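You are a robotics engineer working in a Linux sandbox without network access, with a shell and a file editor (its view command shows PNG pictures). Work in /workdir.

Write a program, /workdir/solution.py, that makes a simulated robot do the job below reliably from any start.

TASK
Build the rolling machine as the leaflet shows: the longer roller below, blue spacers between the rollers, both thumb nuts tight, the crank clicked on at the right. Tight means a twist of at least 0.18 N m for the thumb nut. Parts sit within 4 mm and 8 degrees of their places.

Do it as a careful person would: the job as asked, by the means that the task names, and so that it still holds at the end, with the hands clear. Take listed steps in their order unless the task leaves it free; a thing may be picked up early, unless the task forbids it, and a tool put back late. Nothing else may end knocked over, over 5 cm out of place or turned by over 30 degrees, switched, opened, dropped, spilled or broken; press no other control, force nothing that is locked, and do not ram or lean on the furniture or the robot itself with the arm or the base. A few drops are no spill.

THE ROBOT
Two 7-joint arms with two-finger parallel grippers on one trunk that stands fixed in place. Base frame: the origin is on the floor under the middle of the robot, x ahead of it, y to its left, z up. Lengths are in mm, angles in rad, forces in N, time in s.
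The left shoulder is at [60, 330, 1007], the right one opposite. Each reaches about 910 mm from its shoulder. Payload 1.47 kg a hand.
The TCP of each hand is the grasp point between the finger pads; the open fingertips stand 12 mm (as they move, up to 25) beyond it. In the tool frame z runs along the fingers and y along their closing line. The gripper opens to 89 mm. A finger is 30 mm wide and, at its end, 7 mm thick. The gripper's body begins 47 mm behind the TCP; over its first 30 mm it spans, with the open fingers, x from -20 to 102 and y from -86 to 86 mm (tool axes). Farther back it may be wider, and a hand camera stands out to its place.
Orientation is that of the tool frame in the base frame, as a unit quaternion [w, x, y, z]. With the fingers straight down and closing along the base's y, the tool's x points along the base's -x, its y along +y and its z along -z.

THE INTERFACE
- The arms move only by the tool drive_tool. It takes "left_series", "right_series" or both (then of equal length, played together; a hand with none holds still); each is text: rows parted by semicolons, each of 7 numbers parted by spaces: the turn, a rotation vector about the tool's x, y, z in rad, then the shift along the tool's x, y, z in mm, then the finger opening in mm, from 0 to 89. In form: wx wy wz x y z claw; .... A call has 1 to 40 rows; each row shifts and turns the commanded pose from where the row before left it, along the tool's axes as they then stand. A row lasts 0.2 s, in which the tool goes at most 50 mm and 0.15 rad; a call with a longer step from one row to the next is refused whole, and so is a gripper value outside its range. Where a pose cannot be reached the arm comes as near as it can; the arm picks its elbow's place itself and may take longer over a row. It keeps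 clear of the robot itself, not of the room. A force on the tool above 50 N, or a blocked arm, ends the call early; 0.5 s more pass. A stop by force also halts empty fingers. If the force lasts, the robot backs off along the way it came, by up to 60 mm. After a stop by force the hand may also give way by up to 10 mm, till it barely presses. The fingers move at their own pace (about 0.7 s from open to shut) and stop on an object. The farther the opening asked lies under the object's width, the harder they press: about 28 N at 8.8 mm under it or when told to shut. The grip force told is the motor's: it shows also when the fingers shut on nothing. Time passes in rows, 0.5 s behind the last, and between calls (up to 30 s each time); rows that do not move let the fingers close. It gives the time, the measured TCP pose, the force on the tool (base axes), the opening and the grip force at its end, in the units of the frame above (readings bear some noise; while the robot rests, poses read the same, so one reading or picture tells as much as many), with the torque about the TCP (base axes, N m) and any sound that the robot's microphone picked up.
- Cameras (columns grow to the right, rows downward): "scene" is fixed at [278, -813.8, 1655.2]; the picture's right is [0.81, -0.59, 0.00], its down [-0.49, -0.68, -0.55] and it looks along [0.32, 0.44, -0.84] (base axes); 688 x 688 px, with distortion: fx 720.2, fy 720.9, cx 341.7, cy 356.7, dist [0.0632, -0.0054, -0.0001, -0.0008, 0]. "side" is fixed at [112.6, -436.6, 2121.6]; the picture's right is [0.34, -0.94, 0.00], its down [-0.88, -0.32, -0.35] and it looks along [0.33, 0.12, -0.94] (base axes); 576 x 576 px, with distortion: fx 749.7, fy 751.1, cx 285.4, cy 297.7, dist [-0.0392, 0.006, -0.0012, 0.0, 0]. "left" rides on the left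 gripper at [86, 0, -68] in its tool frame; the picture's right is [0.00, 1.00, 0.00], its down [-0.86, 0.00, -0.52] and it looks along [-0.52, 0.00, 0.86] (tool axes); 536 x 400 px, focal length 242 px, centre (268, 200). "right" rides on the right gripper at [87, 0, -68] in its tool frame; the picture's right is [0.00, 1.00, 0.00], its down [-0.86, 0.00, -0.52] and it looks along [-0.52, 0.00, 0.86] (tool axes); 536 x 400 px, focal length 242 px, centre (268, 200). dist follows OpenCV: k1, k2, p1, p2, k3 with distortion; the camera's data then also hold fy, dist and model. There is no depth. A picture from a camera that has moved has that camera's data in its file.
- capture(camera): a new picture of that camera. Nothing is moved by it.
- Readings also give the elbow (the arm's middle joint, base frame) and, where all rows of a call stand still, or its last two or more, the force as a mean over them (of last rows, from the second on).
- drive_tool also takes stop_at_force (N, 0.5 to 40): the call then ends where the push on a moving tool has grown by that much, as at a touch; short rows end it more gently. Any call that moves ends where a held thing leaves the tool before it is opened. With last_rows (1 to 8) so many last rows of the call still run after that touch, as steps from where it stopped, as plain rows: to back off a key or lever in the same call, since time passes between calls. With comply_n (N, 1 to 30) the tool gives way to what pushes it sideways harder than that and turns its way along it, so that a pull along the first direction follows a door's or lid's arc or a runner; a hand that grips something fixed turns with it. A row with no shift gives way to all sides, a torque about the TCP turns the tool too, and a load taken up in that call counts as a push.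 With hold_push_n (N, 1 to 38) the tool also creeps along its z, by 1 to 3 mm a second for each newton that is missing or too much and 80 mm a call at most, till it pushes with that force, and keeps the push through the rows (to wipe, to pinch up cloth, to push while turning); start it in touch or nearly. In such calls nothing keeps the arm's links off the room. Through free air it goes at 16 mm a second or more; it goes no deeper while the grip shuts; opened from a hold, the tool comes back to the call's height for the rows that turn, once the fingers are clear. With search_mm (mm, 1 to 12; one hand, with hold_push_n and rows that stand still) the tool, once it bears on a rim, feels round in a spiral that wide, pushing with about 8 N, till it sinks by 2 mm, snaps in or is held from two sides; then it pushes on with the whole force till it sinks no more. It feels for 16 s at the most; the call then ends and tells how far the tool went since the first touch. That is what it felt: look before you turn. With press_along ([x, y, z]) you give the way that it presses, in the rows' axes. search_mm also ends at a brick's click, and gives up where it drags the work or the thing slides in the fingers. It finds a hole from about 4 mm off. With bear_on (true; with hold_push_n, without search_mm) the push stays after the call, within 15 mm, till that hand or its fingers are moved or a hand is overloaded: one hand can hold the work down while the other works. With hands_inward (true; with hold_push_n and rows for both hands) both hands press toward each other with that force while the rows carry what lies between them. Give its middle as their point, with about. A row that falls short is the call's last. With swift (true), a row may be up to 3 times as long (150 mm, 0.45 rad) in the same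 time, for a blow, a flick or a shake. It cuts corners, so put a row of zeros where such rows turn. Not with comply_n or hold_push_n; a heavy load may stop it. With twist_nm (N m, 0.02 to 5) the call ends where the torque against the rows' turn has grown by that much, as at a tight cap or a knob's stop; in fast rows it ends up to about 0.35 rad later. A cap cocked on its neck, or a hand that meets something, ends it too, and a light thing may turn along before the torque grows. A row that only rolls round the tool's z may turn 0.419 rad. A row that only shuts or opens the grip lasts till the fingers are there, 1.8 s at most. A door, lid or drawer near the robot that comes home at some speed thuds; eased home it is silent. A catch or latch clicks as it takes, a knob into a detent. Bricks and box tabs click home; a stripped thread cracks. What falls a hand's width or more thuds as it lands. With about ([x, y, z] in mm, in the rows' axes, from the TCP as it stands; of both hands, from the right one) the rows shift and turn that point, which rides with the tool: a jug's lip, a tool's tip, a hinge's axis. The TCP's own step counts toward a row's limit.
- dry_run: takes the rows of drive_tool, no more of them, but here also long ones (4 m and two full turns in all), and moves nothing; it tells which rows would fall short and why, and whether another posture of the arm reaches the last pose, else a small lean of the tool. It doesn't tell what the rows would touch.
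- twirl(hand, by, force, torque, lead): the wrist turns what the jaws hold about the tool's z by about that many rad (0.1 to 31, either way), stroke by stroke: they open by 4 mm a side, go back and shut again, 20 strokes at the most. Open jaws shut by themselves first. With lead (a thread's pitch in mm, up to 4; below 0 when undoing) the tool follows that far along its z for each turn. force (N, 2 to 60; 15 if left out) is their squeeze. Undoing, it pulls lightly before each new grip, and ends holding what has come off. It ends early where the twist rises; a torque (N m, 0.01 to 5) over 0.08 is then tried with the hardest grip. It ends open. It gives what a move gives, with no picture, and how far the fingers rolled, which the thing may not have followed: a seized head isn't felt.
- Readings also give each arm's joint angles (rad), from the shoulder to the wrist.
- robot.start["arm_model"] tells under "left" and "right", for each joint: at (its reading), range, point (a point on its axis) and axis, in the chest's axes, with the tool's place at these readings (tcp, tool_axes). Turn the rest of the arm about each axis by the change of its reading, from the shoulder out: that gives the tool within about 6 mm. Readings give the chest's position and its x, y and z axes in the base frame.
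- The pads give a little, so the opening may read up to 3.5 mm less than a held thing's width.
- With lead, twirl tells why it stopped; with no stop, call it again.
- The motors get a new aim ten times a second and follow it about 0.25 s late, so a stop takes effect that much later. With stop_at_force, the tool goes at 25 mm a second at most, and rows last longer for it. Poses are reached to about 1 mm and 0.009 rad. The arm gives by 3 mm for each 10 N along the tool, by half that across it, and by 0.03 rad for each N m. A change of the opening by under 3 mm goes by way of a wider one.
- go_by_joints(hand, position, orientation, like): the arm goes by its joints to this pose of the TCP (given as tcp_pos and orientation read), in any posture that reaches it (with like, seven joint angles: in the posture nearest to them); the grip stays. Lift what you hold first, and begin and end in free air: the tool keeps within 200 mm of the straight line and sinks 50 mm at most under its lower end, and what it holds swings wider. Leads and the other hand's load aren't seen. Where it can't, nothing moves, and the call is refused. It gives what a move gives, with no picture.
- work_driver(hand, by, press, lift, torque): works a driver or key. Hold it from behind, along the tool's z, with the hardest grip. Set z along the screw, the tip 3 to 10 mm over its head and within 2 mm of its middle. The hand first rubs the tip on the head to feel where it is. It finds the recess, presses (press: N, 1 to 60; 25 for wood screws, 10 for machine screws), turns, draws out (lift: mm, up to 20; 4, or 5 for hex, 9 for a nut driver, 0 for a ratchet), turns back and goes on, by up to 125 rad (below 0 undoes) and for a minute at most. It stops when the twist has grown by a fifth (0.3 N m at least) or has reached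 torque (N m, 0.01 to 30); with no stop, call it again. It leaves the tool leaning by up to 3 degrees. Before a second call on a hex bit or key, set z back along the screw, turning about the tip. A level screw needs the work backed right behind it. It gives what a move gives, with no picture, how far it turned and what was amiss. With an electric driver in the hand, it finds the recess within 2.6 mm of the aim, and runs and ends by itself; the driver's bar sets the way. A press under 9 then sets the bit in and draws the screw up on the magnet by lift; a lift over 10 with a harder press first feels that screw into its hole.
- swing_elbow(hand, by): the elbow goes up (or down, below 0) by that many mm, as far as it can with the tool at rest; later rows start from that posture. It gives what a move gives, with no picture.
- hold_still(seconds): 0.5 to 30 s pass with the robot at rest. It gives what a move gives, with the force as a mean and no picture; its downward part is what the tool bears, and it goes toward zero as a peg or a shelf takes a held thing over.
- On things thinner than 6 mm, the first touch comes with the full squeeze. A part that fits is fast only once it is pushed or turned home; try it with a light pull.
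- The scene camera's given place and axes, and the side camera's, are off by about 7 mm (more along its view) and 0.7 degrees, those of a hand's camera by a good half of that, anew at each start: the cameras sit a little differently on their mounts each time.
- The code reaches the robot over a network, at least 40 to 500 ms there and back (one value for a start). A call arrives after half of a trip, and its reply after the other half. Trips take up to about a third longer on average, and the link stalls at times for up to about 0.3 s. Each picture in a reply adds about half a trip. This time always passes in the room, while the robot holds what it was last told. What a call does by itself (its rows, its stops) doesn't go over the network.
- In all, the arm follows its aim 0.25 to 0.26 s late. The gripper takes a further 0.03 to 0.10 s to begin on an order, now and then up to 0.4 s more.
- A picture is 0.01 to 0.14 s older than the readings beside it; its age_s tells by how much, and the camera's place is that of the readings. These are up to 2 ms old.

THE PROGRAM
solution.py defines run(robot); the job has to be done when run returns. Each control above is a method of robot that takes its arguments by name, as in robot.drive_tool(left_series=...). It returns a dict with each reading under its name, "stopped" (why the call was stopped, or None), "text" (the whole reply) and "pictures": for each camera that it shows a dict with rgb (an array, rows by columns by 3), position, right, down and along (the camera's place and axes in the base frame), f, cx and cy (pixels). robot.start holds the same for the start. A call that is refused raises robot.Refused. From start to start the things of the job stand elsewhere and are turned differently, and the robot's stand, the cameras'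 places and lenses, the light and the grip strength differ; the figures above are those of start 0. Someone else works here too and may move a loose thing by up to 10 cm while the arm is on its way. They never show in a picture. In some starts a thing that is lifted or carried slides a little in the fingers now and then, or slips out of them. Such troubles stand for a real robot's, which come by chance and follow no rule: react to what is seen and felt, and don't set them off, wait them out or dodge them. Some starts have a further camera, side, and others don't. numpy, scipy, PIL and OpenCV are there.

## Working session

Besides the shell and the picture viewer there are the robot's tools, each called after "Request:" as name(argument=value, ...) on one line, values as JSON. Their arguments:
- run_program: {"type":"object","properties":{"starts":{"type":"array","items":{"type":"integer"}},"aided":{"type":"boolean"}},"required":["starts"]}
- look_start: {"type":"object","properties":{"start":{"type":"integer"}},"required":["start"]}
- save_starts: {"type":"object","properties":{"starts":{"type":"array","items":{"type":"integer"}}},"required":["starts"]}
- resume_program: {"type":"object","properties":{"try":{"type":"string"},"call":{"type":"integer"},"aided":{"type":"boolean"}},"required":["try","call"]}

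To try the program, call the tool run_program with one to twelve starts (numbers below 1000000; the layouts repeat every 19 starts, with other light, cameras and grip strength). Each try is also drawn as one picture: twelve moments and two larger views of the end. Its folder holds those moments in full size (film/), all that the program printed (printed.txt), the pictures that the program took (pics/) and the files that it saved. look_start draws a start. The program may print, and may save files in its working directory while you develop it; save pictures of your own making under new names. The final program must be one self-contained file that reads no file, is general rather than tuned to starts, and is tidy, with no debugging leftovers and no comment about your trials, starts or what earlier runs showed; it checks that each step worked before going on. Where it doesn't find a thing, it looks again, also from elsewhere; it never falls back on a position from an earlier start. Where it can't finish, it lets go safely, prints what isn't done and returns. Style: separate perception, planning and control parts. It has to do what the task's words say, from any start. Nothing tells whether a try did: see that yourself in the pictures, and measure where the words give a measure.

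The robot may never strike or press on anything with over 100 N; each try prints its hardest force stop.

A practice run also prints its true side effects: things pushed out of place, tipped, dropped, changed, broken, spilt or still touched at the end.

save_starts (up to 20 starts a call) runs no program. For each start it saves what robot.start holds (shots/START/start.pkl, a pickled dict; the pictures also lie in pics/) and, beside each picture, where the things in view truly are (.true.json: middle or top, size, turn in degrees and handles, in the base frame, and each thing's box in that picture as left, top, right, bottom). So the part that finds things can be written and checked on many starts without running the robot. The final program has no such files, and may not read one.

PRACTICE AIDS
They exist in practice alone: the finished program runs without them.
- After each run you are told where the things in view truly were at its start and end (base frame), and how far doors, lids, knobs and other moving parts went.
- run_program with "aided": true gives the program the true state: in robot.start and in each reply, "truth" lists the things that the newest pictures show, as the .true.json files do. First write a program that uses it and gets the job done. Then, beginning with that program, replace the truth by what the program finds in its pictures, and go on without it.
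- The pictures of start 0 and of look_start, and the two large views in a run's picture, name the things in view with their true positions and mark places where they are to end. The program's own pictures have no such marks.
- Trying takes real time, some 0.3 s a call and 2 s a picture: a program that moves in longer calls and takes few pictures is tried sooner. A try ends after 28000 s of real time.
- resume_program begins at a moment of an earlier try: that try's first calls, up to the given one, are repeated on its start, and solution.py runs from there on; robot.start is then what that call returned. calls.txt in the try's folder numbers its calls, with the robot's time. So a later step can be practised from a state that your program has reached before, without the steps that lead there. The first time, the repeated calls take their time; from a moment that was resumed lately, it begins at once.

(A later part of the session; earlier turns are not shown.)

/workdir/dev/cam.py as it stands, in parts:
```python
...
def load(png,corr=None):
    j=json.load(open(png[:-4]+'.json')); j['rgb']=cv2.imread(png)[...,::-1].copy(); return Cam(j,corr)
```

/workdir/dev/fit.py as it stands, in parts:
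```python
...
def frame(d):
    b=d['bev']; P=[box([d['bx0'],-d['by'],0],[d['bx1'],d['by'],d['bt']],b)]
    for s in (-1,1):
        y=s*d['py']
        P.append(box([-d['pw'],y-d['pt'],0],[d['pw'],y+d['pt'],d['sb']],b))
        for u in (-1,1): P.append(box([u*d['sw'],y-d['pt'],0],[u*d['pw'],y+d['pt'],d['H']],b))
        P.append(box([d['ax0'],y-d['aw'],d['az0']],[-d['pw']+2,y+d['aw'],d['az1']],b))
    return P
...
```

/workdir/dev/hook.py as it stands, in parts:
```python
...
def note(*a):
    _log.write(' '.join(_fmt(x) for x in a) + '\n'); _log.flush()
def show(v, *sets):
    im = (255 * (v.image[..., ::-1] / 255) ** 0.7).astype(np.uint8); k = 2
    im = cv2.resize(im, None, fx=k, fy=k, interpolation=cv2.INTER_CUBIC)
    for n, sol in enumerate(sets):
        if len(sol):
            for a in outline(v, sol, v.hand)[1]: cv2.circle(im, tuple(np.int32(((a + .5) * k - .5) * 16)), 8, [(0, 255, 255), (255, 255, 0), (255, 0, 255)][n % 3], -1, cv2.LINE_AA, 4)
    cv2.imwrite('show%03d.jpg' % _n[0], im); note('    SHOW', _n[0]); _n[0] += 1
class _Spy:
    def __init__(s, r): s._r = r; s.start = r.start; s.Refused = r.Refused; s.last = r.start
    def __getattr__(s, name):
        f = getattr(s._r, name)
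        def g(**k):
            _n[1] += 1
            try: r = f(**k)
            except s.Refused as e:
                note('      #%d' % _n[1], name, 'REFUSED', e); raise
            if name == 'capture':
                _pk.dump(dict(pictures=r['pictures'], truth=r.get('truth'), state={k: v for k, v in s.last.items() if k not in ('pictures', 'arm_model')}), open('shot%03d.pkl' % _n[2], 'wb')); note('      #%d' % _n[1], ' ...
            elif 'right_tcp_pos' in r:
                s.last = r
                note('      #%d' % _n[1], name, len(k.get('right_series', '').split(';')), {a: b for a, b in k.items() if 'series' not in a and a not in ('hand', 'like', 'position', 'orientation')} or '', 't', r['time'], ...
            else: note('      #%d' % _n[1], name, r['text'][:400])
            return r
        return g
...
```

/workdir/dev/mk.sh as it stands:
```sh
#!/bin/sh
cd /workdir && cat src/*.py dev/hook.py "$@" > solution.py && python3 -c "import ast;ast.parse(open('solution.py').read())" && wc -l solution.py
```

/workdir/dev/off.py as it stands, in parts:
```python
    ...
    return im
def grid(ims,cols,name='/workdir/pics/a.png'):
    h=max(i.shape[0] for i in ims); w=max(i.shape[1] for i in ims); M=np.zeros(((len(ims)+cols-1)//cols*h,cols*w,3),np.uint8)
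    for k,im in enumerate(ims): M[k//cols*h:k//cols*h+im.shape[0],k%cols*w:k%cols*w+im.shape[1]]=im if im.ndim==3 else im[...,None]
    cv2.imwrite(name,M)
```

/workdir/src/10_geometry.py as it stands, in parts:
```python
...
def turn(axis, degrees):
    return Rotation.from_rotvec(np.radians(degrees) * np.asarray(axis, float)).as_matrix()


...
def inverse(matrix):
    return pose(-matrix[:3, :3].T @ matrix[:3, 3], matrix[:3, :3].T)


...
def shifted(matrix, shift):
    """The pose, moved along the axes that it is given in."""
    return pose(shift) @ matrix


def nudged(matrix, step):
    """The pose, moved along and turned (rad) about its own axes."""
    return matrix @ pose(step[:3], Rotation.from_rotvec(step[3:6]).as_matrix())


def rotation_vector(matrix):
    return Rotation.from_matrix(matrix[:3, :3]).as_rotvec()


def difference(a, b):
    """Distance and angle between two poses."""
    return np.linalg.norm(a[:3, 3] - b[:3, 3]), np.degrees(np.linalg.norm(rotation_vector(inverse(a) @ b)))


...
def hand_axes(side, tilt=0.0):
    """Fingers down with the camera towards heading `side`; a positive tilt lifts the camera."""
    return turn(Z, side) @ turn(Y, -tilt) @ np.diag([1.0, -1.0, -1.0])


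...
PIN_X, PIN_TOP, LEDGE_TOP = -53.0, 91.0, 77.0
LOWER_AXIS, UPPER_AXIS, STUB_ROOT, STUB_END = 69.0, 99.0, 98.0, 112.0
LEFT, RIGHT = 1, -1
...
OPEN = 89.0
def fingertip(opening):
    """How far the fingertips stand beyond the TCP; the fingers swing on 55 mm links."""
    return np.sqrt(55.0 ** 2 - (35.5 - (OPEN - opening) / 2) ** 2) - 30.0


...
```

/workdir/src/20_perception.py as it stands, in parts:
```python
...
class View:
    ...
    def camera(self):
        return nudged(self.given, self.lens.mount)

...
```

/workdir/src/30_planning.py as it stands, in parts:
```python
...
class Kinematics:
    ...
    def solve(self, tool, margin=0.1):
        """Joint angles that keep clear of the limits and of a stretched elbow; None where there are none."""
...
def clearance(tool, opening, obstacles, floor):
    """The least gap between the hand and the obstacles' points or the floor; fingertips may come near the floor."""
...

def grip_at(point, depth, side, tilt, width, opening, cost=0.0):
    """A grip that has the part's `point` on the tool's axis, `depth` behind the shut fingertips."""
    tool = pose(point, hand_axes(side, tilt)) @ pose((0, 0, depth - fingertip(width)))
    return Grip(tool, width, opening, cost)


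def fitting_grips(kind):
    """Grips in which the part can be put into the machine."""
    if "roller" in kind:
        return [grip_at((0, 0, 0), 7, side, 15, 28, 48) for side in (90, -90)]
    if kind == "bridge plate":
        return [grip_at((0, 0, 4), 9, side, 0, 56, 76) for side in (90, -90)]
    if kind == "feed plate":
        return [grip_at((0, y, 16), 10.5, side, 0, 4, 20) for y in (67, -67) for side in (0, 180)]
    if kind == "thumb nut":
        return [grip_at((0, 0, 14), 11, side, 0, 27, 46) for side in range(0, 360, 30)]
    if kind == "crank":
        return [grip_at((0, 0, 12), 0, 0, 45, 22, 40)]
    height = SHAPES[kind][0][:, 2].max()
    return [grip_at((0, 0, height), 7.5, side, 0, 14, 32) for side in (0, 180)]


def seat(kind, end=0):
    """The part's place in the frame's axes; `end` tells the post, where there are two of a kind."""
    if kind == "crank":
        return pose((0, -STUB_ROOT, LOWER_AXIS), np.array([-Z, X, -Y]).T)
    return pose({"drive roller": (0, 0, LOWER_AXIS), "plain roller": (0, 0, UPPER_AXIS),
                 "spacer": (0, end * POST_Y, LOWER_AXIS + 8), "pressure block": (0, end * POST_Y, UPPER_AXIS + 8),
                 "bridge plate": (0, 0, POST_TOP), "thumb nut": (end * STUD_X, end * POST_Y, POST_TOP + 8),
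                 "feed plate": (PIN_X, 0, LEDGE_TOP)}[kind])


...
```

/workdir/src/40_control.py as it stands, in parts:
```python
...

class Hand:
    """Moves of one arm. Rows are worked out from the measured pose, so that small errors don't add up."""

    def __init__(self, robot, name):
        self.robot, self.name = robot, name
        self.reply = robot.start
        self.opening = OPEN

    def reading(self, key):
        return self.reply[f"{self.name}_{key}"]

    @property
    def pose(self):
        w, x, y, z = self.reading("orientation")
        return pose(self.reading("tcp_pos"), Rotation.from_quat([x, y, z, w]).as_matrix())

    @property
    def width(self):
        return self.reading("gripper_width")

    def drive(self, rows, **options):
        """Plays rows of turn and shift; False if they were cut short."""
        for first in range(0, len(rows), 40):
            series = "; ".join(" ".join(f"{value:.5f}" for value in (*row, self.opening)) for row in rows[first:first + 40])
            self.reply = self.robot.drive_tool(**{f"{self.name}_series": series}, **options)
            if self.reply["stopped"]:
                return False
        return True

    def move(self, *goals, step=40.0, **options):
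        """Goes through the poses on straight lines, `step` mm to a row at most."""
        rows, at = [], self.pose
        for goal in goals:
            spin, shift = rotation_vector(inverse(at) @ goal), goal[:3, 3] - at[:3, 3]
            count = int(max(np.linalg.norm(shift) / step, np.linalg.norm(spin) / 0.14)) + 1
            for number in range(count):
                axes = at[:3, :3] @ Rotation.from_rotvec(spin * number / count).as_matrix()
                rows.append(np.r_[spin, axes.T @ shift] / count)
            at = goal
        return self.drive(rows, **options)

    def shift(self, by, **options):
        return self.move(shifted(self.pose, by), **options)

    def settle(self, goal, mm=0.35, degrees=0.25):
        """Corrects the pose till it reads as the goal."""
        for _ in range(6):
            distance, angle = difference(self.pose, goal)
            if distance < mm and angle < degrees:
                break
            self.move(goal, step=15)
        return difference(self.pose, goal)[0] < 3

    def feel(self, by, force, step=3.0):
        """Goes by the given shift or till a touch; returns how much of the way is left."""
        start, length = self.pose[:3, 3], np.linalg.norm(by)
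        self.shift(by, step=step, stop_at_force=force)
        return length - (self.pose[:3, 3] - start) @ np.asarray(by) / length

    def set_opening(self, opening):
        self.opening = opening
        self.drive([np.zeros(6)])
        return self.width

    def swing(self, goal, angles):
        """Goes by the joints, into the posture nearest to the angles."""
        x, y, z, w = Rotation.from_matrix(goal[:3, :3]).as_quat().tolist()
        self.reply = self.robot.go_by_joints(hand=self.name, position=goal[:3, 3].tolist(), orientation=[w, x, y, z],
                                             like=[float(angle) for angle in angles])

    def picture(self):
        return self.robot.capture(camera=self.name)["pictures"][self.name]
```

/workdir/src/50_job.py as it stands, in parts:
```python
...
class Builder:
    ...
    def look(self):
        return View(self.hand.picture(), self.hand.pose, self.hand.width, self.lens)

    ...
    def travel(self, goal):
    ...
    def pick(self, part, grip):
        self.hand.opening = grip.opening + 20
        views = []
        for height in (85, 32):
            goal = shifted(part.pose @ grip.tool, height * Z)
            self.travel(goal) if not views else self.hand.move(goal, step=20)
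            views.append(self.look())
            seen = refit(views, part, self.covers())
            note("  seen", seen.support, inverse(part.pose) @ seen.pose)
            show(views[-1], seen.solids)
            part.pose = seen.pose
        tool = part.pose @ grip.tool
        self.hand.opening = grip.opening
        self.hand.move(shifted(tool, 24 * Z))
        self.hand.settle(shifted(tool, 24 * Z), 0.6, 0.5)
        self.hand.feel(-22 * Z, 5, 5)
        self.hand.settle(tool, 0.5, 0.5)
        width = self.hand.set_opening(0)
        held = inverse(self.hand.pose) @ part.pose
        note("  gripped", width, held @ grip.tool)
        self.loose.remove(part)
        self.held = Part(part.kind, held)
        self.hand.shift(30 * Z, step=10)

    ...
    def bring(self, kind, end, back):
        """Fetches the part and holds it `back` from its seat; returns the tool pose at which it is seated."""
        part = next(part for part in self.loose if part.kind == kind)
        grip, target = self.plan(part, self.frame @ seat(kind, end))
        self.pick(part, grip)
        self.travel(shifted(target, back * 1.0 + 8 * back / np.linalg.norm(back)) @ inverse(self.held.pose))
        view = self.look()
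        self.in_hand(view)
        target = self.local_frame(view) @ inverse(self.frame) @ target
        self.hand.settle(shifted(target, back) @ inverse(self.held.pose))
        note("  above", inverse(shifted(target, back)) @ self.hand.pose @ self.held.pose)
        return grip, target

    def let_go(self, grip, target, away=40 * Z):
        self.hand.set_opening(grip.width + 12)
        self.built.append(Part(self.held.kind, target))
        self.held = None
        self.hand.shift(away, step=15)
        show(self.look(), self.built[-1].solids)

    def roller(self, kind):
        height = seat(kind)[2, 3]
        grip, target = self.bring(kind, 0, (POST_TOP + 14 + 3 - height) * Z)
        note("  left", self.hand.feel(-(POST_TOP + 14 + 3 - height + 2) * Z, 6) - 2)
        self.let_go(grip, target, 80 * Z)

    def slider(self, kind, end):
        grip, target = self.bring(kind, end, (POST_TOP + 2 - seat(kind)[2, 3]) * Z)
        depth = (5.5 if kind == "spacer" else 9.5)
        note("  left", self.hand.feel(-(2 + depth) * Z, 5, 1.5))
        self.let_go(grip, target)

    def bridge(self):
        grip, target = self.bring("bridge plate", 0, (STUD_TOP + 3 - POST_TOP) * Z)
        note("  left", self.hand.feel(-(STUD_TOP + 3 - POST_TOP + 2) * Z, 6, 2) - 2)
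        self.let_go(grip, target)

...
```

```bash
cd /workdir && python3 - <<'EOF'
import pickle,numpy as np
np.set_printoptions(suppress=True,precision=2,linewidth=200)
D=pickle.load(open('runs/007_start0/D.pkl','rb'))
e=np.cumsum([d[2]-d[1] for d in D],axis=0)
for i,d in enumerate(D):
    if d[0] in('zero','ramp','rampy','zonly') or i%25<8: print(d[0],d[1][3:],d[2][3:],'cum err',e[i,3:],np.degrees(e[i,:3]))
for m in ('one','still','slow'):
    I=[i for i,d in enumerate(D) if d[0]==m]
    print(m,'std err',e[I].std(0),'corr with cmd',[round(np.corrcoef(e[I,k],[D[i][1][k] for i in I])[0,1],2) for k in (3,4,5)])
EOF
```

```text
zero [0. 0. 0.] [-0.3  0.3 -0.1] cum err [-0.3  0.3 -0.1] [ 0.   -0.    0.23]
zero [0. 0. 0.] [0. 0. 0.] cum err [-0.3  0.3 -0.1] [ 0.   -0.    0.23]
zero [0. 0. 0.] [0. 0. 0.] cum err [-0.3  0.3 -0.1] [ 0.   -0.    0.23]
zero [0. 0. 0.] [0. 0. 0.] cum err [-0.3  0.3 -0.1] [ 0.   -0.    0.23]
zero [0. 0. 0.] [0. 0. 0.] cum err [-0.3  0.3 -0.1] [ 0.   -0.    0.23]
zero [0. 0. 0.] [0. 0. 0.] cum err [-0.3  0.3 -0.1] [ 0.   -0.    0.23]
ramp [0.25 0.   0.  ] [0. 0. 0.] cum err [-0.55  0.3  -0.1 ] [ 0.   -0.    0.23]
ramp [0.25 0.   0.  ] [ 0.9  0.9 -0.1] cum err [ 0.1  1.2 -0.2] [ 0.   -0.    0.23]
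ramp [0.25 0.   0.  ] [ 0.8  -1.1   0.19] cum err [ 0.65  0.09 -0.01] [ 0.   -0.    0.23]
ramp [0.25 0.   0.  ] [-0.1  0.2  0. ] cum err [ 0.3   0.29 -0.  ] [ 0.   -0.    0.23]
ramp [0.25 0.   0.  ] [ 0.7  0.7 -0. ] cum err [ 0.75  0.99 -0.01] [ 0.   -0.    0.23]
ramp [0.25 0.   0.  ] [-0.  -0.1 -0.1] cum err [ 0.5   0.89 -0.11] [ 0.   -0.    0.23]
ramp [0.25 0.   0.  ] [0. 0. 0.] cum err [ 0.25  0.89 -0.11] [ 0.   -0.    0.23]
ramp [0.25 0.   0.  ] [0. 0. 0.] cum err [ 0.    0.89 -0.11] [ 0.   -0.    0.23]
ramp [0.25 0.   0.  ] [0. 0. 0.] cum err [-0.25  0.89 -0.11] [ 0.   -0.    0.23]
ramp [0.25 0.   0.  ] [0. 0. 0.] cum err [-0.5   0.89 -0.11] [ 0.   -0.    0.23]
rampy [0.   0.25 0.  ] [0. 0. 0.] cum err [-0.5   0.64 -0.11] [ 0.   -0.    0.23]
rampy [0.   0.25 0.  ] [0. 0. 0.] cum err [-0.5   0.39 -0.11] [ 0.   -0.    0.23]
rampy [0.   0.25 0.  ] [ 0.1 -0.  -0. ] cum err [-0.4   0.14 -0.11] [ 0.   -0.    0.23]
rampy [0.   0.25 0.  ] [-0.1  0.   0. ] cum err [-0.5  -0.11 -0.11] [ 0.   -0.    0.23]
rampy [0.   0.25 0.  ] [-0.6  0.7 -0.1] cum err [-1.1   0.34 -0.2 ] [ 0.   -0.    0.23]
rampy [0.   0.25 0.  ] [0.7 0.9 0.1] cum err [-0.39  0.99 -0.1 ] [ 0.   -0.    0.23]
rampy [0.   0.25 0.  ] [-0.  -0.2 -0.1] cum err [-0.39  0.54 -0.2 ] [ 0.   -0.    0.23]
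rampy [0.   0.25 0.  ] [0. 0. 0.] cum err [-0.39  0.29 -0.2 ] [ 0.   -0.    0.23]
rampy [0.   0.25 0.  ] [0. 0. 0.] cum err [-0.39  0.04 -0.2 ] [ 0.   -0.    0.23]
rampy [0.   0.25 0.  ] [0. 0. 0.] cum err [-0.39 -0.21 -0.2 ] [ 0.   -0.    0.23]
one [ 0.09 -0.09  0.45] [ 0.8  0.6 -0. ] cum err [ 0.32  0.48 -0.65] [ 0.   -0.    0.23]
one [ 0.07 -0.37  0.25] [ 0.3 -0.   1. ] cum err [0.55 0.85 0.09] [ 0.   -0.    0.23]
one [ 0.91  0.66 -0.49] [ 0.3  0.4 -1.1] cum err [-0.06  0.59 -0.52] [ 0.   -0.    0.23]
one [-0.89 -0.44  0.03] [-1.5  -0.99  0.  ] cum err [-0.68  0.03 -0.54] [0.   0.11 0.23]
one [-1.63 -0.15 -0.87] [-1.6   0.41 -1.  ] cum err [-0.65  0.59 -0.67] [0.   0.11 0.23]
one [-0.51 -0.38 -0.22] [-0.6 -0.7 -0.2] cum err [-0.75  0.28 -0.64] [ 0.   -0.    0.23]
one [ 0.29  0.73 -0.09] [0.4 0.6 0.1] cum err [-0.63  0.15 -0.45] [ 0.   -0.    0.23]
one [ 0.7  -0.43  1.28] [ 0.6 -0.8  0.6] cum err [-0.55 -0.06 -0.52] [ 0.   -0.    0.23]
still [-0.92 -0.46  0.65] [-0.8 -0.4  1.2] cum err [-0.42  0.01  0.02] [ 0.   -0.    0.23]
still [0.03 1.4  0.13] [0.2 1.1 0. ] cum err [-0.25 -0.3  -0.11] [ 0.   -0.    0.23]
still [-0.44 -0.26 -0.76] [0. 0. 0.] cum err [ 0.19 -0.03  0.66] [ 0.   -0.    0.23]
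still [-0.89  0.44  0.41] [-1.5   0.31  0.21] cum err [-0.41 -0.17  0.46] [ 0.   -0.    0.23]
still [ 0.91 -0.53  1.18] [ 1.5  -0.41  0.89] cum err [ 0.19 -0.05  0.17] [ 0.   -0.    0.23]
still [-0.2  1.1 -0.3] [0.21 1.7  0.1 ] cum err [0.6  0.55 0.57] [ 0.   -0.    0.23]
still [-0.51  0.17  0.72] [-0.8 -0.5  0.9] cum err [ 0.31 -0.12  0.75] [ 0.   -0.    0.23]
still [-0.08 -0.56  0.76] [ 0.  -0.1  1.1] cum err [0.21 0.46 0.1 ] [ 0.   -0.    0.23]
slow [-0.2   0.06 -0.59] [-0.2  0.2 -1. ] cum err [ 0.2   0.61 -0.3 ] [ 0.   -0.    0.23]
slow [-0.36 -0.01 -1.04] [-0.8 -0.7  0. ] cum err [-0.24 -0.08  0.74] [ 0.   -0.    0.23]
slow [ 0.21 -0.07 -0.83] [-0.1 -0.1 -1. ] cum err [-0.56 -0.1   0.57] [ 0.   -0.    0.23]
slow [-1.68  0.36 -0.21] [-1.89  1.41  0.01] cum err [-0.77  0.94  0.79] [ 0.   -0.    0.23]
slow [-0.37 -0.17  1.27] [-0.  -0.2 -0. ] cum err [-0.4   0.91 -0.48] [ 0.   -0.    0.23]
slow [-0.03  0.06 -1.04] [-0.   0.  -1.1] cum err [-0.37  0.85 -0.54] [ 0.   -0.    0.23]
slow [1.15 0.64 0.75] [0.71 0.39 1.2 ] cum err [-0.82  0.6  -0.09] [ 0.   -0.    0.23]
slow [-0.45  0.47 -0.35] [-0.9   1.3  -0.49] cum err [-1.27  1.44 -0.19] [ 0.   -0.    0.23]
zonly [0 0 6] [ 0.12 -0.21  6.  ] cum err [-1.15  1.23 -0.19] [0.   0.11 0.23]
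zonly [0 0 6] [-1.09 -0.51  5.7 ] cum err [-2.24  0.72 -0.49] [ 0.   -0.    0.23]
zonly [ 0  0 -6] [ 0.58  0.21 -6.  ] cum err [-1.66  0.93 -0.49] [0.   0.11 0.23]
zonly [ 0  0 -6] [ 0.59  0.41 -5.7 ] cum err [-1.07  1.34 -0.19] [ 0.   -0.    0.23]
zonly [0 0 6] [-0.08 -0.11  5.5 ] cum err [-1.15  1.23 -0.69] [0.   0.11 0.23]
zonly [0 0 6] [-0.69 -0.21  6.6 ] cum err [-1.84  1.02 -0.09] [ 0.   -0.    0.23]
zonly [ 0  0 -6] [ 0.38  0.21 -5.3 ] cum err [-1.46  1.23  0.61] [0.   0.11 0.23]
zonly [ 0  0 -6] [-0.01 -0.09 -6.5 ] cum err [-1.47  1.14  0.11] [0.   0.11 0.23]
zonly [0 0 6] [ 1.41 -0.42  6.5 ] cum err [-0.06  0.73  0.61] [ 0.   -0.    0.23]
zonly [0 0 6] [-0.78 -0.31  5.1 ] cum err [-0.84  0.42 -0.29] [ 0.   -0.    0.23]
one std err [0.   0.   0.   0.36 0.31 0.45] corr with cmd [np.float64(0.07), np.float64(0.11), np.float64(0.33)]
still std err [0.   0.   0.   0.36 0.44 0.41] corr with cmd [np.float64(-0.03), np.float64(-0.09), np.float64(-0.06)]
slow std err [0.   0.   0.   0.7  0.61 0.44] corr with cmd [np.float64(-0.04), np.float64(-0.24), np.float64(0.09)]
```

```bash
cd /workdir && cat > dev/crop.py <<'EOF'
import sys,cv2,numpy as np
# crop.py run cols x0 y0 x1 y1 scale n1 n2 ...
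r=sys.argv[1]; cols=int(sys.argv[2]); x0,y0,x1,y1=map(int,sys.argv[3:7]); k=float(sys.argv[7]); ims=[]
for n in sys.argv[8:]:
    d,n=(n.split(':') if ':' in n else (r,n))
    im=cv2.imread(f'/workdir/runs/{d}/show{int(n):03d}.jpg')[y0:y1,x0:x1]; im=cv2.resize(im,None,fx=k,fy=k,interpolation=cv2.INTER_AREA if k<1 else cv2.INTER_CUBIC); cv2.putText(im,(d[4:]+':' if d!=r else '')+n,(4,16),0,.6,(255,255,255),2); ims.append(im)
h,w=ims[0].shape[:2]; M=np.zeros(((len(ims)+cols-1)//cols*h,cols*w,3),np.uint8)
for k,im in enumerate(ims): M[k//cols*h:k//cols*h+h,k%cols*w:k%cols*w+w]=im
cv2.imwrite('/workdir/pics/a.png',M)
EOF
python3 dev/crop.py 006_start0 4 386 180 686 480 1.6 6 10 18 22 7 11 19 23; cp pics/a.png pics/b.png; python3 dev/crop.py 006_start0 2 0 0 1072 800 0.9 1 2 14 15
```

```text
(no output)
```

View /workdir/pics/b.png

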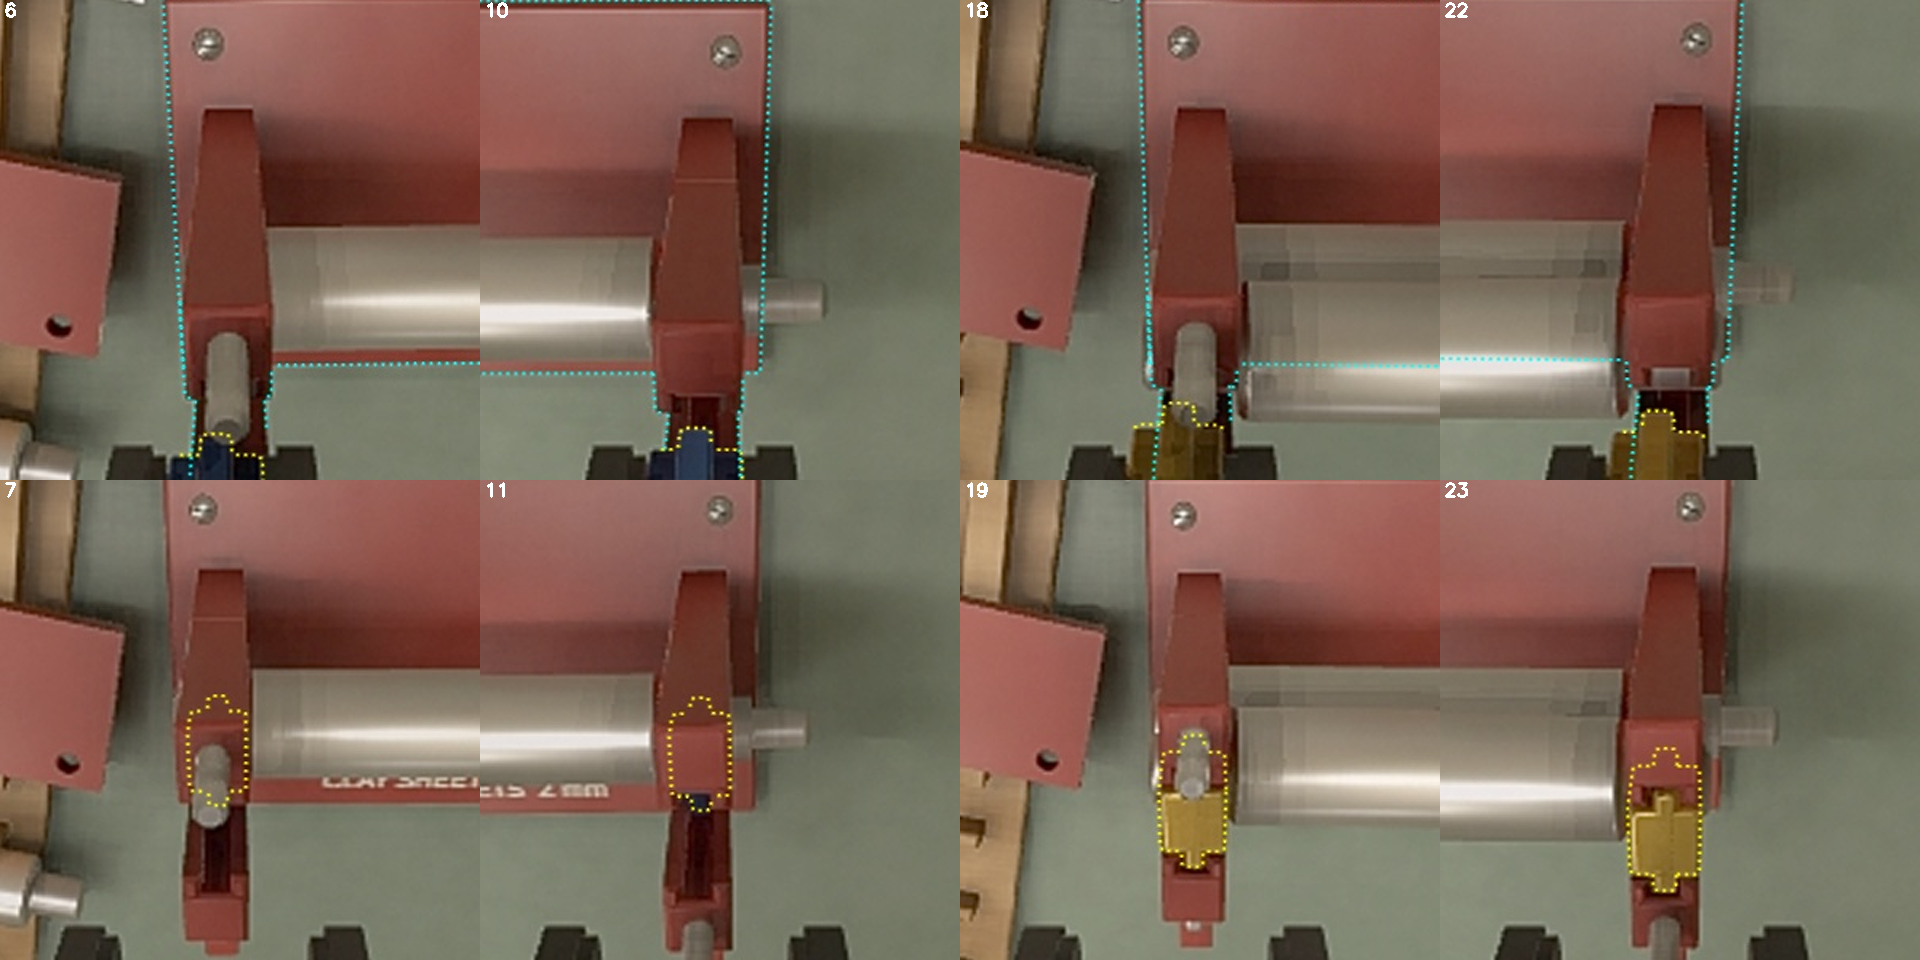

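View /workdir/pics/a.png

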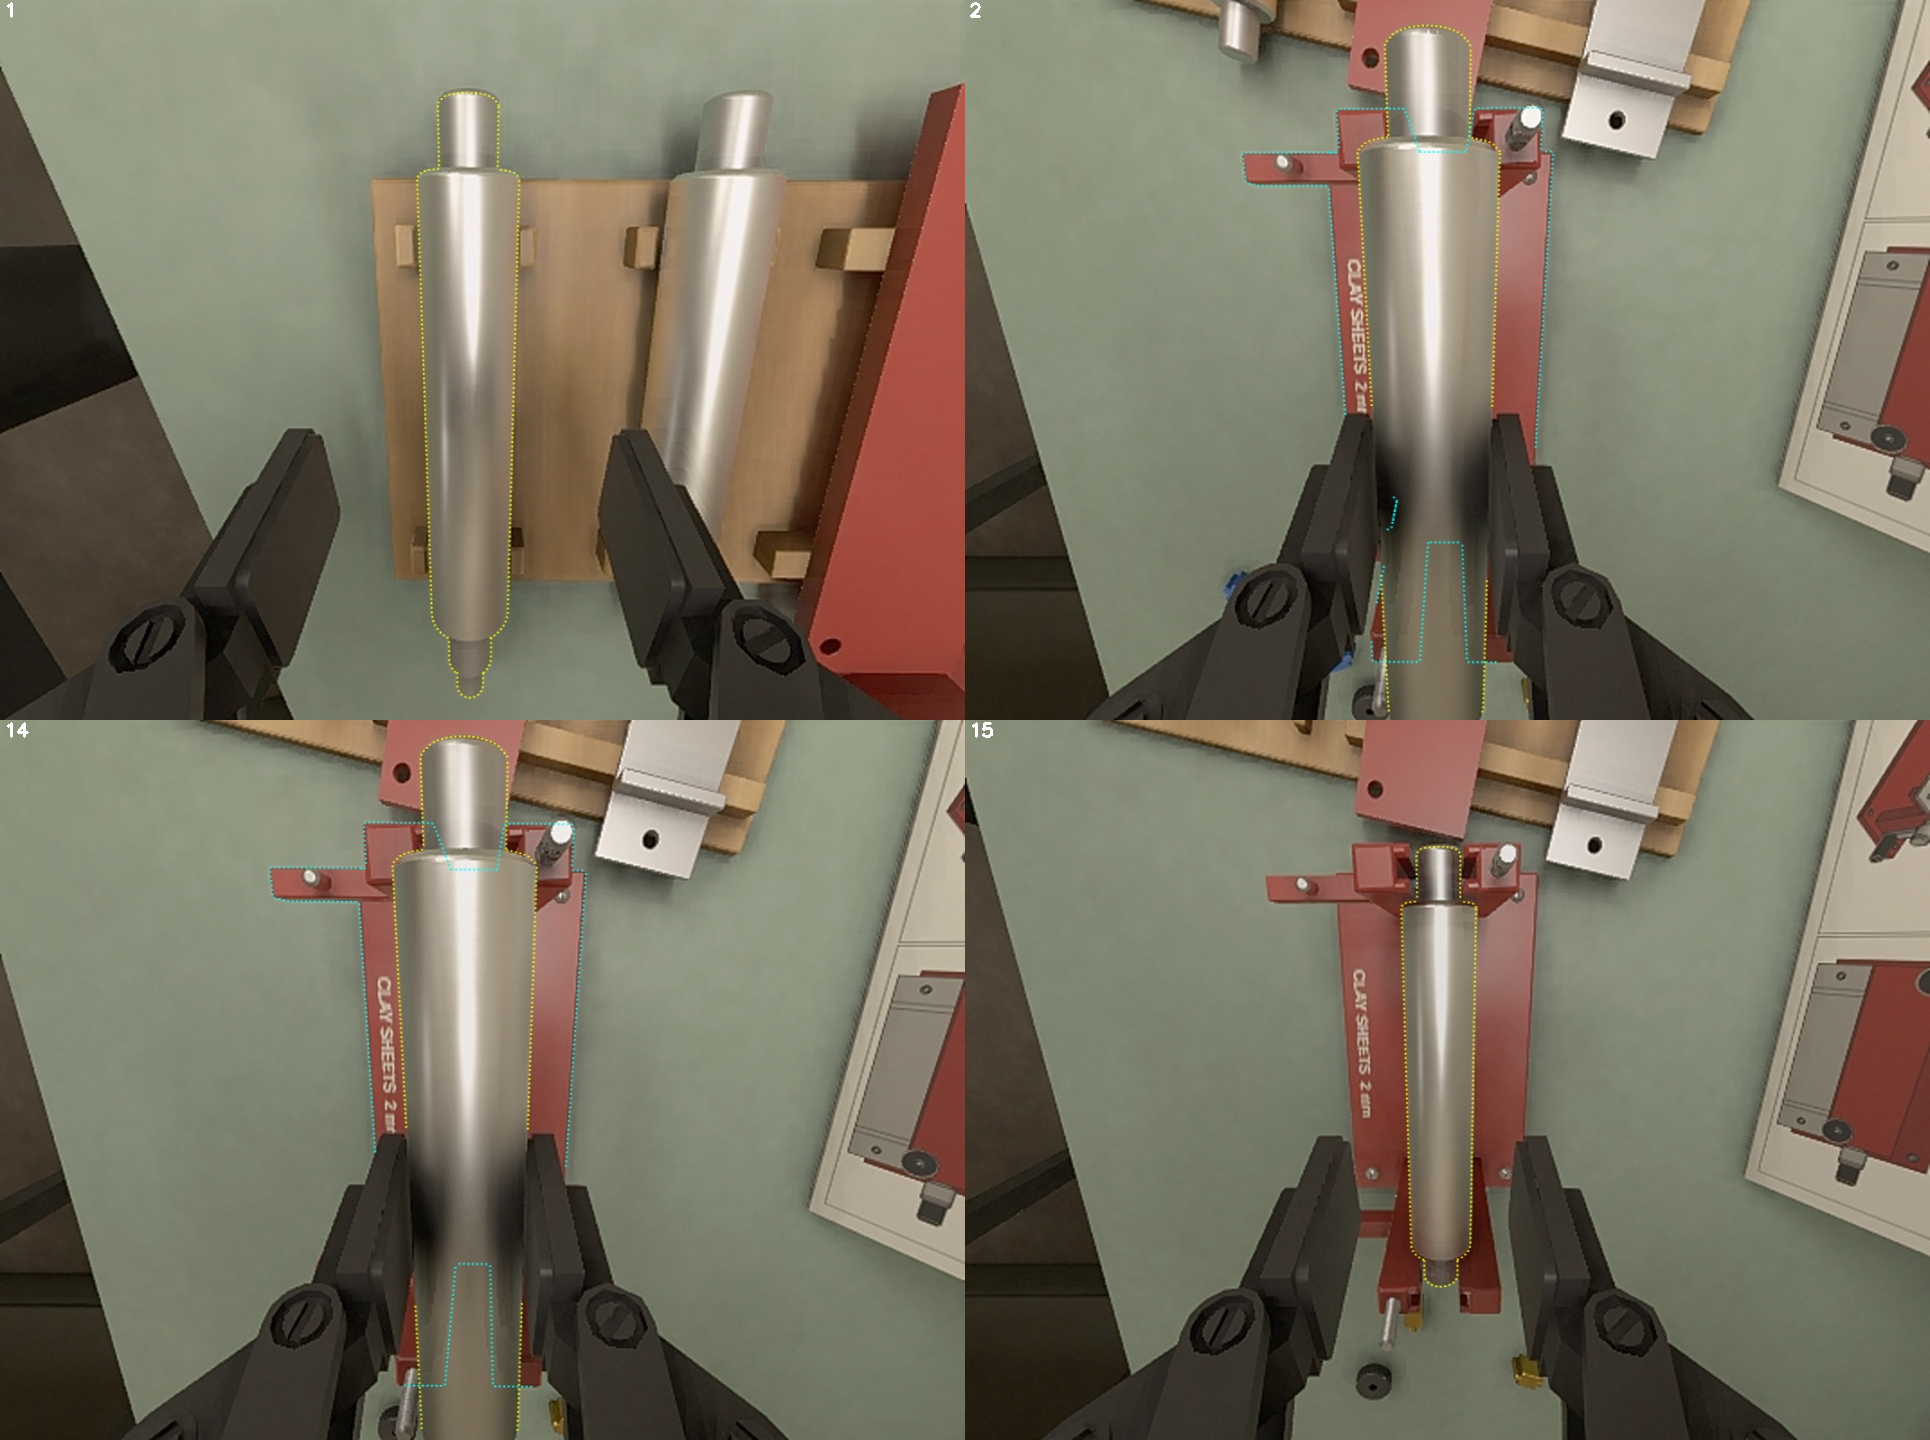

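```bash
cd /workdir && python3 - <<'EOF'
p='src/40_control.py'; s=open(p).read()
a=s.index('class Hand:'); b=s.index('    def set_opening')
s=s[:a]+'''class Hand:
    """Moves of one arm.

    Rows count from the commanded pose, which isn't told, and the joints stick and slip around it.
    So `aim` estimates it from the rows sent and the poses read, with `doubt` as its variance.
    """
    STICKING = 0.4

    def __init__(self, robot, name):
        self.robot, self.name = robot, name
        self.opening = OPEN
        self.take(robot.start)

    def reading(self, key):
        return self.reply[f"{self.name}_{key}"]

    @property
    def pose(self):
        w, x, y, z = self.reading("orientation")
        return pose(self.reading("tcp_pos"), Rotation.from_quat([x, y, z, w]).as_matrix())

    @property
    def width(self):
        return self.reading("gripper_width")

    def take(self, reply):
        """Takes the reply of a call after which the commanded pose is known from the reading alone."""
        self.reply = reply
        self.aim, self.doubt = self.pose, self.STICKING ** 2
        return reply

    def drive(self, rows, **options):
        """Plays rows of turn and shift; False if they were cut short."""
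        for first in range(0, len(rows), 40):
            series = "; ".join(" ".join(f"{value:.5f}" for value in (*row, self.opening)) for row in rows[first:first + 40])
            self.reply = self.robot.drive_tool(**{f"{self.name}_series": series}, **options)
            if self.reply["stopped"]:
                self.take(self.reply)
                return False
        return True

    def move(self, *goals, step=40.0, **options):
        """Goes through the poses on straight lines, `step` mm to a row at most."""
        rows = []
        for goal in goals:
            spin, shift = rotation_vector(inverse(self.aim) @ goal), goal[:3, 3] - self.aim[:3, 3]
            count = int(max(np.linalg.norm(shift) / step, np.linalg.norm(spin) / 0.14)) + 1
            for number in range(count):
                axes = self.aim[:3, :3] @ Rotation.from_rotvec(spin * number / count).as_matrix()
                rows.append(np.r_[spin, axes.T @ shift] / count)
            self.aim = goal
            self.doubt += (0.008 * np.linalg.norm(shift)) ** 2 + (3 * np.linalg.norm(spin)) ** 2 + 0.01
        if not self.drive(rows, **options):
            return False
        miss = inverse(self.aim) @ self.pose
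        gain = 1.0 if np.linalg.norm(miss[:3, 3]) > 3 else self.doubt / (self.doubt + self.STICKING ** 2)
        self.aim = nudged(self.aim, gain * np.r_[miss[:3, 3], rotation_vector(miss)])
        self.doubt = gain * self.STICKING ** 2
        return True

    def shift(self, by, **options):
        return self.move(shifted(self.aim, by), **options)

    def settle(self, goal, rounds=4):
        """Goes to a near pose as exactly as the arm can; False if it stays far off."""
        for _ in range(rounds):
            self.move(goal, step=15)
            distance, angle = difference(self.pose, goal)
            if distance < 0.5 and angle < 0.3 and self.doubt < 0.08:
                break
        return difference(self.pose, goal)[0] < 3

    def feel(self, by, force, step=3.0):
        """Goes by the given shift or till a touch; returns how much of the way is left."""
        goal = shifted(self.aim, by)
        self.move(goal, step=step, stop_at_force=force)
        return (goal[:3, 3] - self.pose[:3, 3]) @ np.asarray(by) / np.linalg.norm(by)

'''+s[b:]
s=s.replace('''        self.reply = self.robot.go_by_joints(hand=self.name, position=goal[:3, 3].tolist(), orientation=[w, x, y, z],
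                                             like=[float(angle) for angle in angles])''','''        self.take(self.robot.go_by_joints(hand=self.name, position=goal[:3, 3].tolist(), orientation=[w, x, y, z],
                                          like=[float(angle) for angle in angles]))''')
open(p,'w').write(s)

p='src/30_planning.py'; s=open(p).read()
s=s.replace('''def grip_at(point, depth, side, tilt, width, opening, cost=0.0):
    """A grip that has the part's `point` on the tool's axis, `depth` behind the shut fingertips."""
    tool = pose(point, hand_axes(side, tilt)) @ pose((0, 0, depth - fingertip(width)))''','''def grip_at(point, depth, side, tilt, width, opening, cost=0.0, aside=0.0):
    """A grip that has the part's `point` `depth` behind the shut fingertips and `aside` towards the camera."""
    tool = pose(point, hand_axes(side, tilt)) @ pose((-aside, 0, depth - fingertip(width)))''')
s=s.replace('grip_at((0, 0, 12), 0, 0, 45, 22, 40)','grip_at((0, 0, 12.5), 6, 0, 45, 22, 40, aside=-7)')
s=s.replace('''def seat(kind''','''def carrying_grips(kind):
    """Grips that will do for laying the part somewhere else."""
    if kind == "crank":
        return [grip_at((0, 0, 12), 9 - tilt / 5, side, tilt, 22, 40, tilt / 30) for side in range(0, 360, 20) for tilt in (0, 15, 30)]
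    return []


def seat(kind''')
open(p,'w').write(s)

p='src/50_job.py'; s=open(p).read()
s=s.replace('self.hand.opening = grip.opening + 20','self.hand.opening = min(grip.opening + 20, OPEN)')
s=s.replace('self.hand.settle(shifted(tool, 24 * Z), 0.6, 0.5)','self.hand.settle(shifted(tool, 24 * Z), 2)').replace('self.hand.settle(tool, 0.5, 0.5)','self.hand.settle(tool, 2)')
s=s.replace('back * 1.0 + 8 * back','back * 1.0 + (22 if kind in ("spacer", "pressure block") else 8) * back')
s=s.replace('* Z, 6) - 2)','* Z, 10) - 2)').replace('* Z, 5, 1.5))','* Z, 10, 1.5))').replace('* Z, 6, 2) - 2)','* Z, 10, 2) - 2)')
a=s.index('        for _ in range(6):\n            self.hand.reply = self.robot.twirl')
s=s[:a]+'''        for _ in range(4):
            self.hand.take(self.robot.twirl(hand="right", by=31, lead=1.0, torque=0.25))
            note(self.hand.reply["text"][:500])
            if self.hand.reply["stopped"]:
                break
        self.let_go(grip, target)

    def feed(self):
        grip, target = self.bring("feed plate", 0, (PIN_TOP + 4 - LEDGE_TOP) * Z)
        note("  left", self.hand.feel(-(PIN_TOP + 4 - LEDGE_TOP + 2) * Z, 10, 2) - 2)
        self.let_go(grip, target, 90 * Z)

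    def relay(self, kind):
        part = next(part for part in self.loose if part.kind == kind)
        obstacles = self.obstacles(part)
        spot = pose((520, self.frame[1, 3] - 220, self.table), turn(Z, 30))
        options = []
        for grip in carrying_grips(kind):
            ends = [self.kinematics.solve(place @ grip.tool) for place in (part.pose, spot)]
            if all(angles is not None for angles in ends):
                gap = min(clearance(place @ grip.tool, grip.opening, obstacles, self.table) for place in (part.pose, spot))
                if gap > 3:
                    options.append((grip.cost - min(gap, 12) / 4, len(options), grip))
        grip = min(options)[2]
        self.pick(part, grip)
        self.travel(shifted(spot, 10 * Z) @ inverse(self.held.pose))
        self.hand.settle(shifted(spot, 10 * Z) @ inverse(self.held.pose), 1)
        note("  left", self.hand.feel(-14 * Z, 4, 2) - 4)
        self.let_go(grip, spot, 60 * Z)
        self.loose.append(self.built.pop())

    def crank(self):
        axis = self.frame[:3, 1]
        grip, target = self.bring("crank", 0, -(STUB_END - STUB_ROOT + 4) * axis)
        note("  left", self.hand.feel(20 * axis, 10, 1) - 2)
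        note(self.hand.reply["text"][:700])
        show(self.look())
        note("  left", self.hand.feel(14 * axis, 25, 1))
        note(self.hand.reply["text"][:700])
        show(self.look())
        note("  left", self.hand.feel(-5 * axis, 4, 1))
        self.let_go(grip, target, -50 * self.hand.pose[:3, 2])


def run(robot):
    builder = Builder(robot)
    for name, *arguments in STEPS:
        mark(builder)
        note("STEP", name, arguments)
        getattr(builder, name)(*arguments)


STEPS = [("set_up",), ("roller", "drive roller"), ("slider", "spacer", LEFT), ("slider", "spacer", RIGHT), ("roller", "plain roller"),
         ("slider", "pressure block", LEFT), ("slider", "pressure block", RIGHT), ("bridge",), ("nut", LEFT), ("nut", RIGHT),
         ("feed",), ("relay", "crank"), ("crank",)]
'''
open(p,'w').write(s)
p='dev/hook.py'; s=open(p).read()
s=s.replace("and 'mean force' not in a","and 'mean force' not in a and 'joints allow' not in a")
s=s.replace("class _Spy:","""def mark(b):
    d = {k: v for k, v in b.__dict__.items() if k not in ('robot', 'hand')}
    def plain(v):
        if isinstance(v, list): return [plain(x) for x in v]
        if hasattr(v, '__dict__'): return ('@', type(v).__name__, {k: plain(x) for k, x in v.__dict__.items()})
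        return v
    _pk.dump({k: plain(v) for k, v in d.items()}, open('state%03d.pkl' % _n[1], 'wb')); note('MARK', _n[1])
def _restore(b, blob):
    import base64, zlib
    def back(v):
        if isinstance(v, list): return [back(x) for x in v]
        if isinstance(v, tuple) and len(v) == 3 and isinstance(v[0], str) and v[0] == '@':
            o = object.__new__(globals()[v[1]]); o.__dict__.update({k: back(x) for k, x in v[2].items()}); return o
        return v
    b.__dict__.update({k: back(v) for k, v in _pk.loads(zlib.decompress(base64.b64decode(blob))).items()})
class _Spy:""")
open(p,'w').write(s)
EOF
dev/mk.sh
```

```text
1109 solution.py
```

Request:
run_program(starts=[0,2], aided=true)

```text
start 0: the program ran to its end; ended at 475 s after 218 calls; force stops 0; side effects: none; picture: runs/008_start0/film.png
truly, at the start (base frame, mm): drive roller middle [466.0, -67.0, 762.0], turned 168.0 degrees; plain roller middle [537.0, -72.0, 762.0], turned 168.0 degrees; bridge plate middle [614.0, -89.0, 764.0], turned -102.0 degrees; feed plate middle [707.0, -109.0, 768.0], turned -102.0 degrees; gap spacer middle [472.0, -472.0, 747.0], turned -122.0 degrees; pressure block middle [677.0, -565.0, 749.0], turned 69.0 degrees; gap spacer middle [533.0, -530.0, 747.0], turned -67.0 degrees; pressure block middle [588.0, -504.0, 749.0], turned 180.0 degrees; crank middle [770.0, -568.0, 761.0], turned 136.0 degrees; thumb nut middle [428.0, -659.0, 747.0], turned -89.0 degrees; thumb nut middle [554.0, -575.0, 747.0], turned -61.0 degrees; parts rack middle [597.0, -85.0, 750.0], turned -102.0 degrees; roof spot middle [410.0, 155.0, 746.0], turned -90.0 degrees; chimney middle [555.0, 148.0, 771.0], turned -90.0 degrees; roof spot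 middle [470.0, 155.0, 746.0], turned -90.0 degrees
truly, at the end (base frame, mm): drive roller middle [611.0, -309.0, 810.0], turned 180.0 degrees; plain roller middle [610.0, -299.0, 839.0], turned 175.0 degrees; bridge plate middle [611.0, -300.0, 871.0], turned -90.0 degrees; feed plate middle [707.0, -109.0, 768.0], turned -102.0 degrees; gap spacer middle [610.0, -217.0, 825.0], turned -91.0 degrees; pressure block middle [610.0, -383.0, 854.0], turned 89.0 degrees; gap spacer middle [564.0, -469.0, 747.0], turned -78.0 degrees; pressure block middle [610.0, -217.0, 856.0], turned -90.0 degrees; crank middle [770.0, -568.0, 761.0], turned 136.0 degrees; thumb nut middle [428.0, -659.0, 747.0], turned -89.0 degrees; thumb nut middle [629.0, -217.0, 882.0], turned -66.0 degrees; parts rack middle [597.0, -85.0, 750.0], turned -102.0 degrees; leaflet middle [920.0, -185.0, 873.0], turned -91.0 degrees; roof spot middle [410.0, 275.0, 746.0], turned -90.0 degrees; roof spot middle [410.0, 215.0, 746.0], turned -90.0 degrees; roof spot middle [470.0, 275.0, 746.0], turned -90.0 degrees
 1047, in run
    getattr(builder, name)(*arguments)
    ~~~~~~~~~~~~~~~~~~~~~~^^^^^^^^^^^^
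  File "solution.py", line 996, in nut
    grip, target = self.bring("thumb nut", end, (STUD_TOP + 3 - POST_TOP - 8) * Z)
                   ~~~~~~~~~~^^^^^^^^^^^^^^^^^^^^^^^^^^^^^^^^^^^^^^^^^^^^^^^^^^^^^
  File "solution.py", line 961, in bring
    grip, target = self.plan(part, self.frame @ seat(kind, end))
                   ~~~~~~~~~^^^^^^^^^^^^^^^^^^^^^^^^^^^^^^^^^^^^
  File "solution.py", line 916, in plan
    raise Mishap(f"no grip on the {part.kind}")
<run_path>.Mishap: no grip on the thumb nut

start 2: the program ran to its end; ended at 819 s after 320 calls; force stops 6, the hardest at 71 N; side effects: none; picture: runs/008_start2/film.png
truly, at the start (base frame, mm): drive roller middle [329.0, -52.0, 762.0], turned -167.0 degrees; plain roller middle [395.0, -27.0, 762.0], turned -167.0 degrees; bridge plate middle [472.0, -10.0, 764.0], turned -77.0 degrees; feed plate middle [565.0, 12.0, 768.0], turned -77.0 degrees; gap spacer middle [382.0, -332.0, 747.0], turned -106.0 degrees; pressure block middle [330.0, -258.0, 749.0], turned 68.0 degrees; gap spacer middle [457.0, -400.0, 747.0], turned 37.0 degrees; pressure block middle [383.0, -433.0, 749.0], turned -23.0 degrees; crank middle [521.0, -412.0, 761.0], turned -73.0 degrees; thumb nut middle [313.0, -571.0, 747.0], turned 119.0 degrees; thumb nut middle [454.0, -496.0, 747.0], turned -94.0 degrees; parts rack middle [455.0, -14.0, 750.0], turned -77.0 degrees; chimney middle [455.0, 198.0, 771.0], turned -90.0 degrees; roof spot middle [370.0, 205.0, 746.0], turned -90.0 degrees; window panel middle [465.0, 229.0, 767.0], turned -90.0 degrees; roof spot middle [310.0, 205.0, 746.0], turned -90.0 degrees
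truly, at the end (base frame, mm): drive roller middle [509.0, -258.0, 810.0], turned 180.0 degrees; plain roller middle [510.0, -249.0, 840.0], turned 180.0 degrees; bridge plate middle [510.0, -251.0, 871.0], turned -90.0 degrees; feed plate middle [388.0, -279.0, 752.0], turned -128.0 degrees; gap spacer middle [510.0, -167.0, 825.0], turned 90.0 degrees; pressure block middle [510.0, -167.0, 856.0], turned 90.0 degrees; gap spacer middle [510.0, -333.0, 825.0], turned 90.0 degrees; pressure block middle [510.0, -333.0, 856.0], turned -90.0 degrees; crank middle [521.0, -403.0, 761.0], turned -73.0 degrees; thumb nut middle [529.0, -167.0, 882.0], turned 14.0 degrees; thumb nut middle [491.0, -333.0, 882.0], turned 89.0 degrees; leaflet middle [808.0, -278.0, 873.0], turned -95.0 degrees; door panel middle [465.0, 329.0, 776.0], turned -90.0 degrees; roof spot middle [310.0, 325.0, 746.0], turned -90.0 degrees; roof spot middle [310.0, 265.0, 746.0], turned -90.0 degrees; roof spot middle [370.0, 325.0, 746.0], turned -90.0 degrees
```

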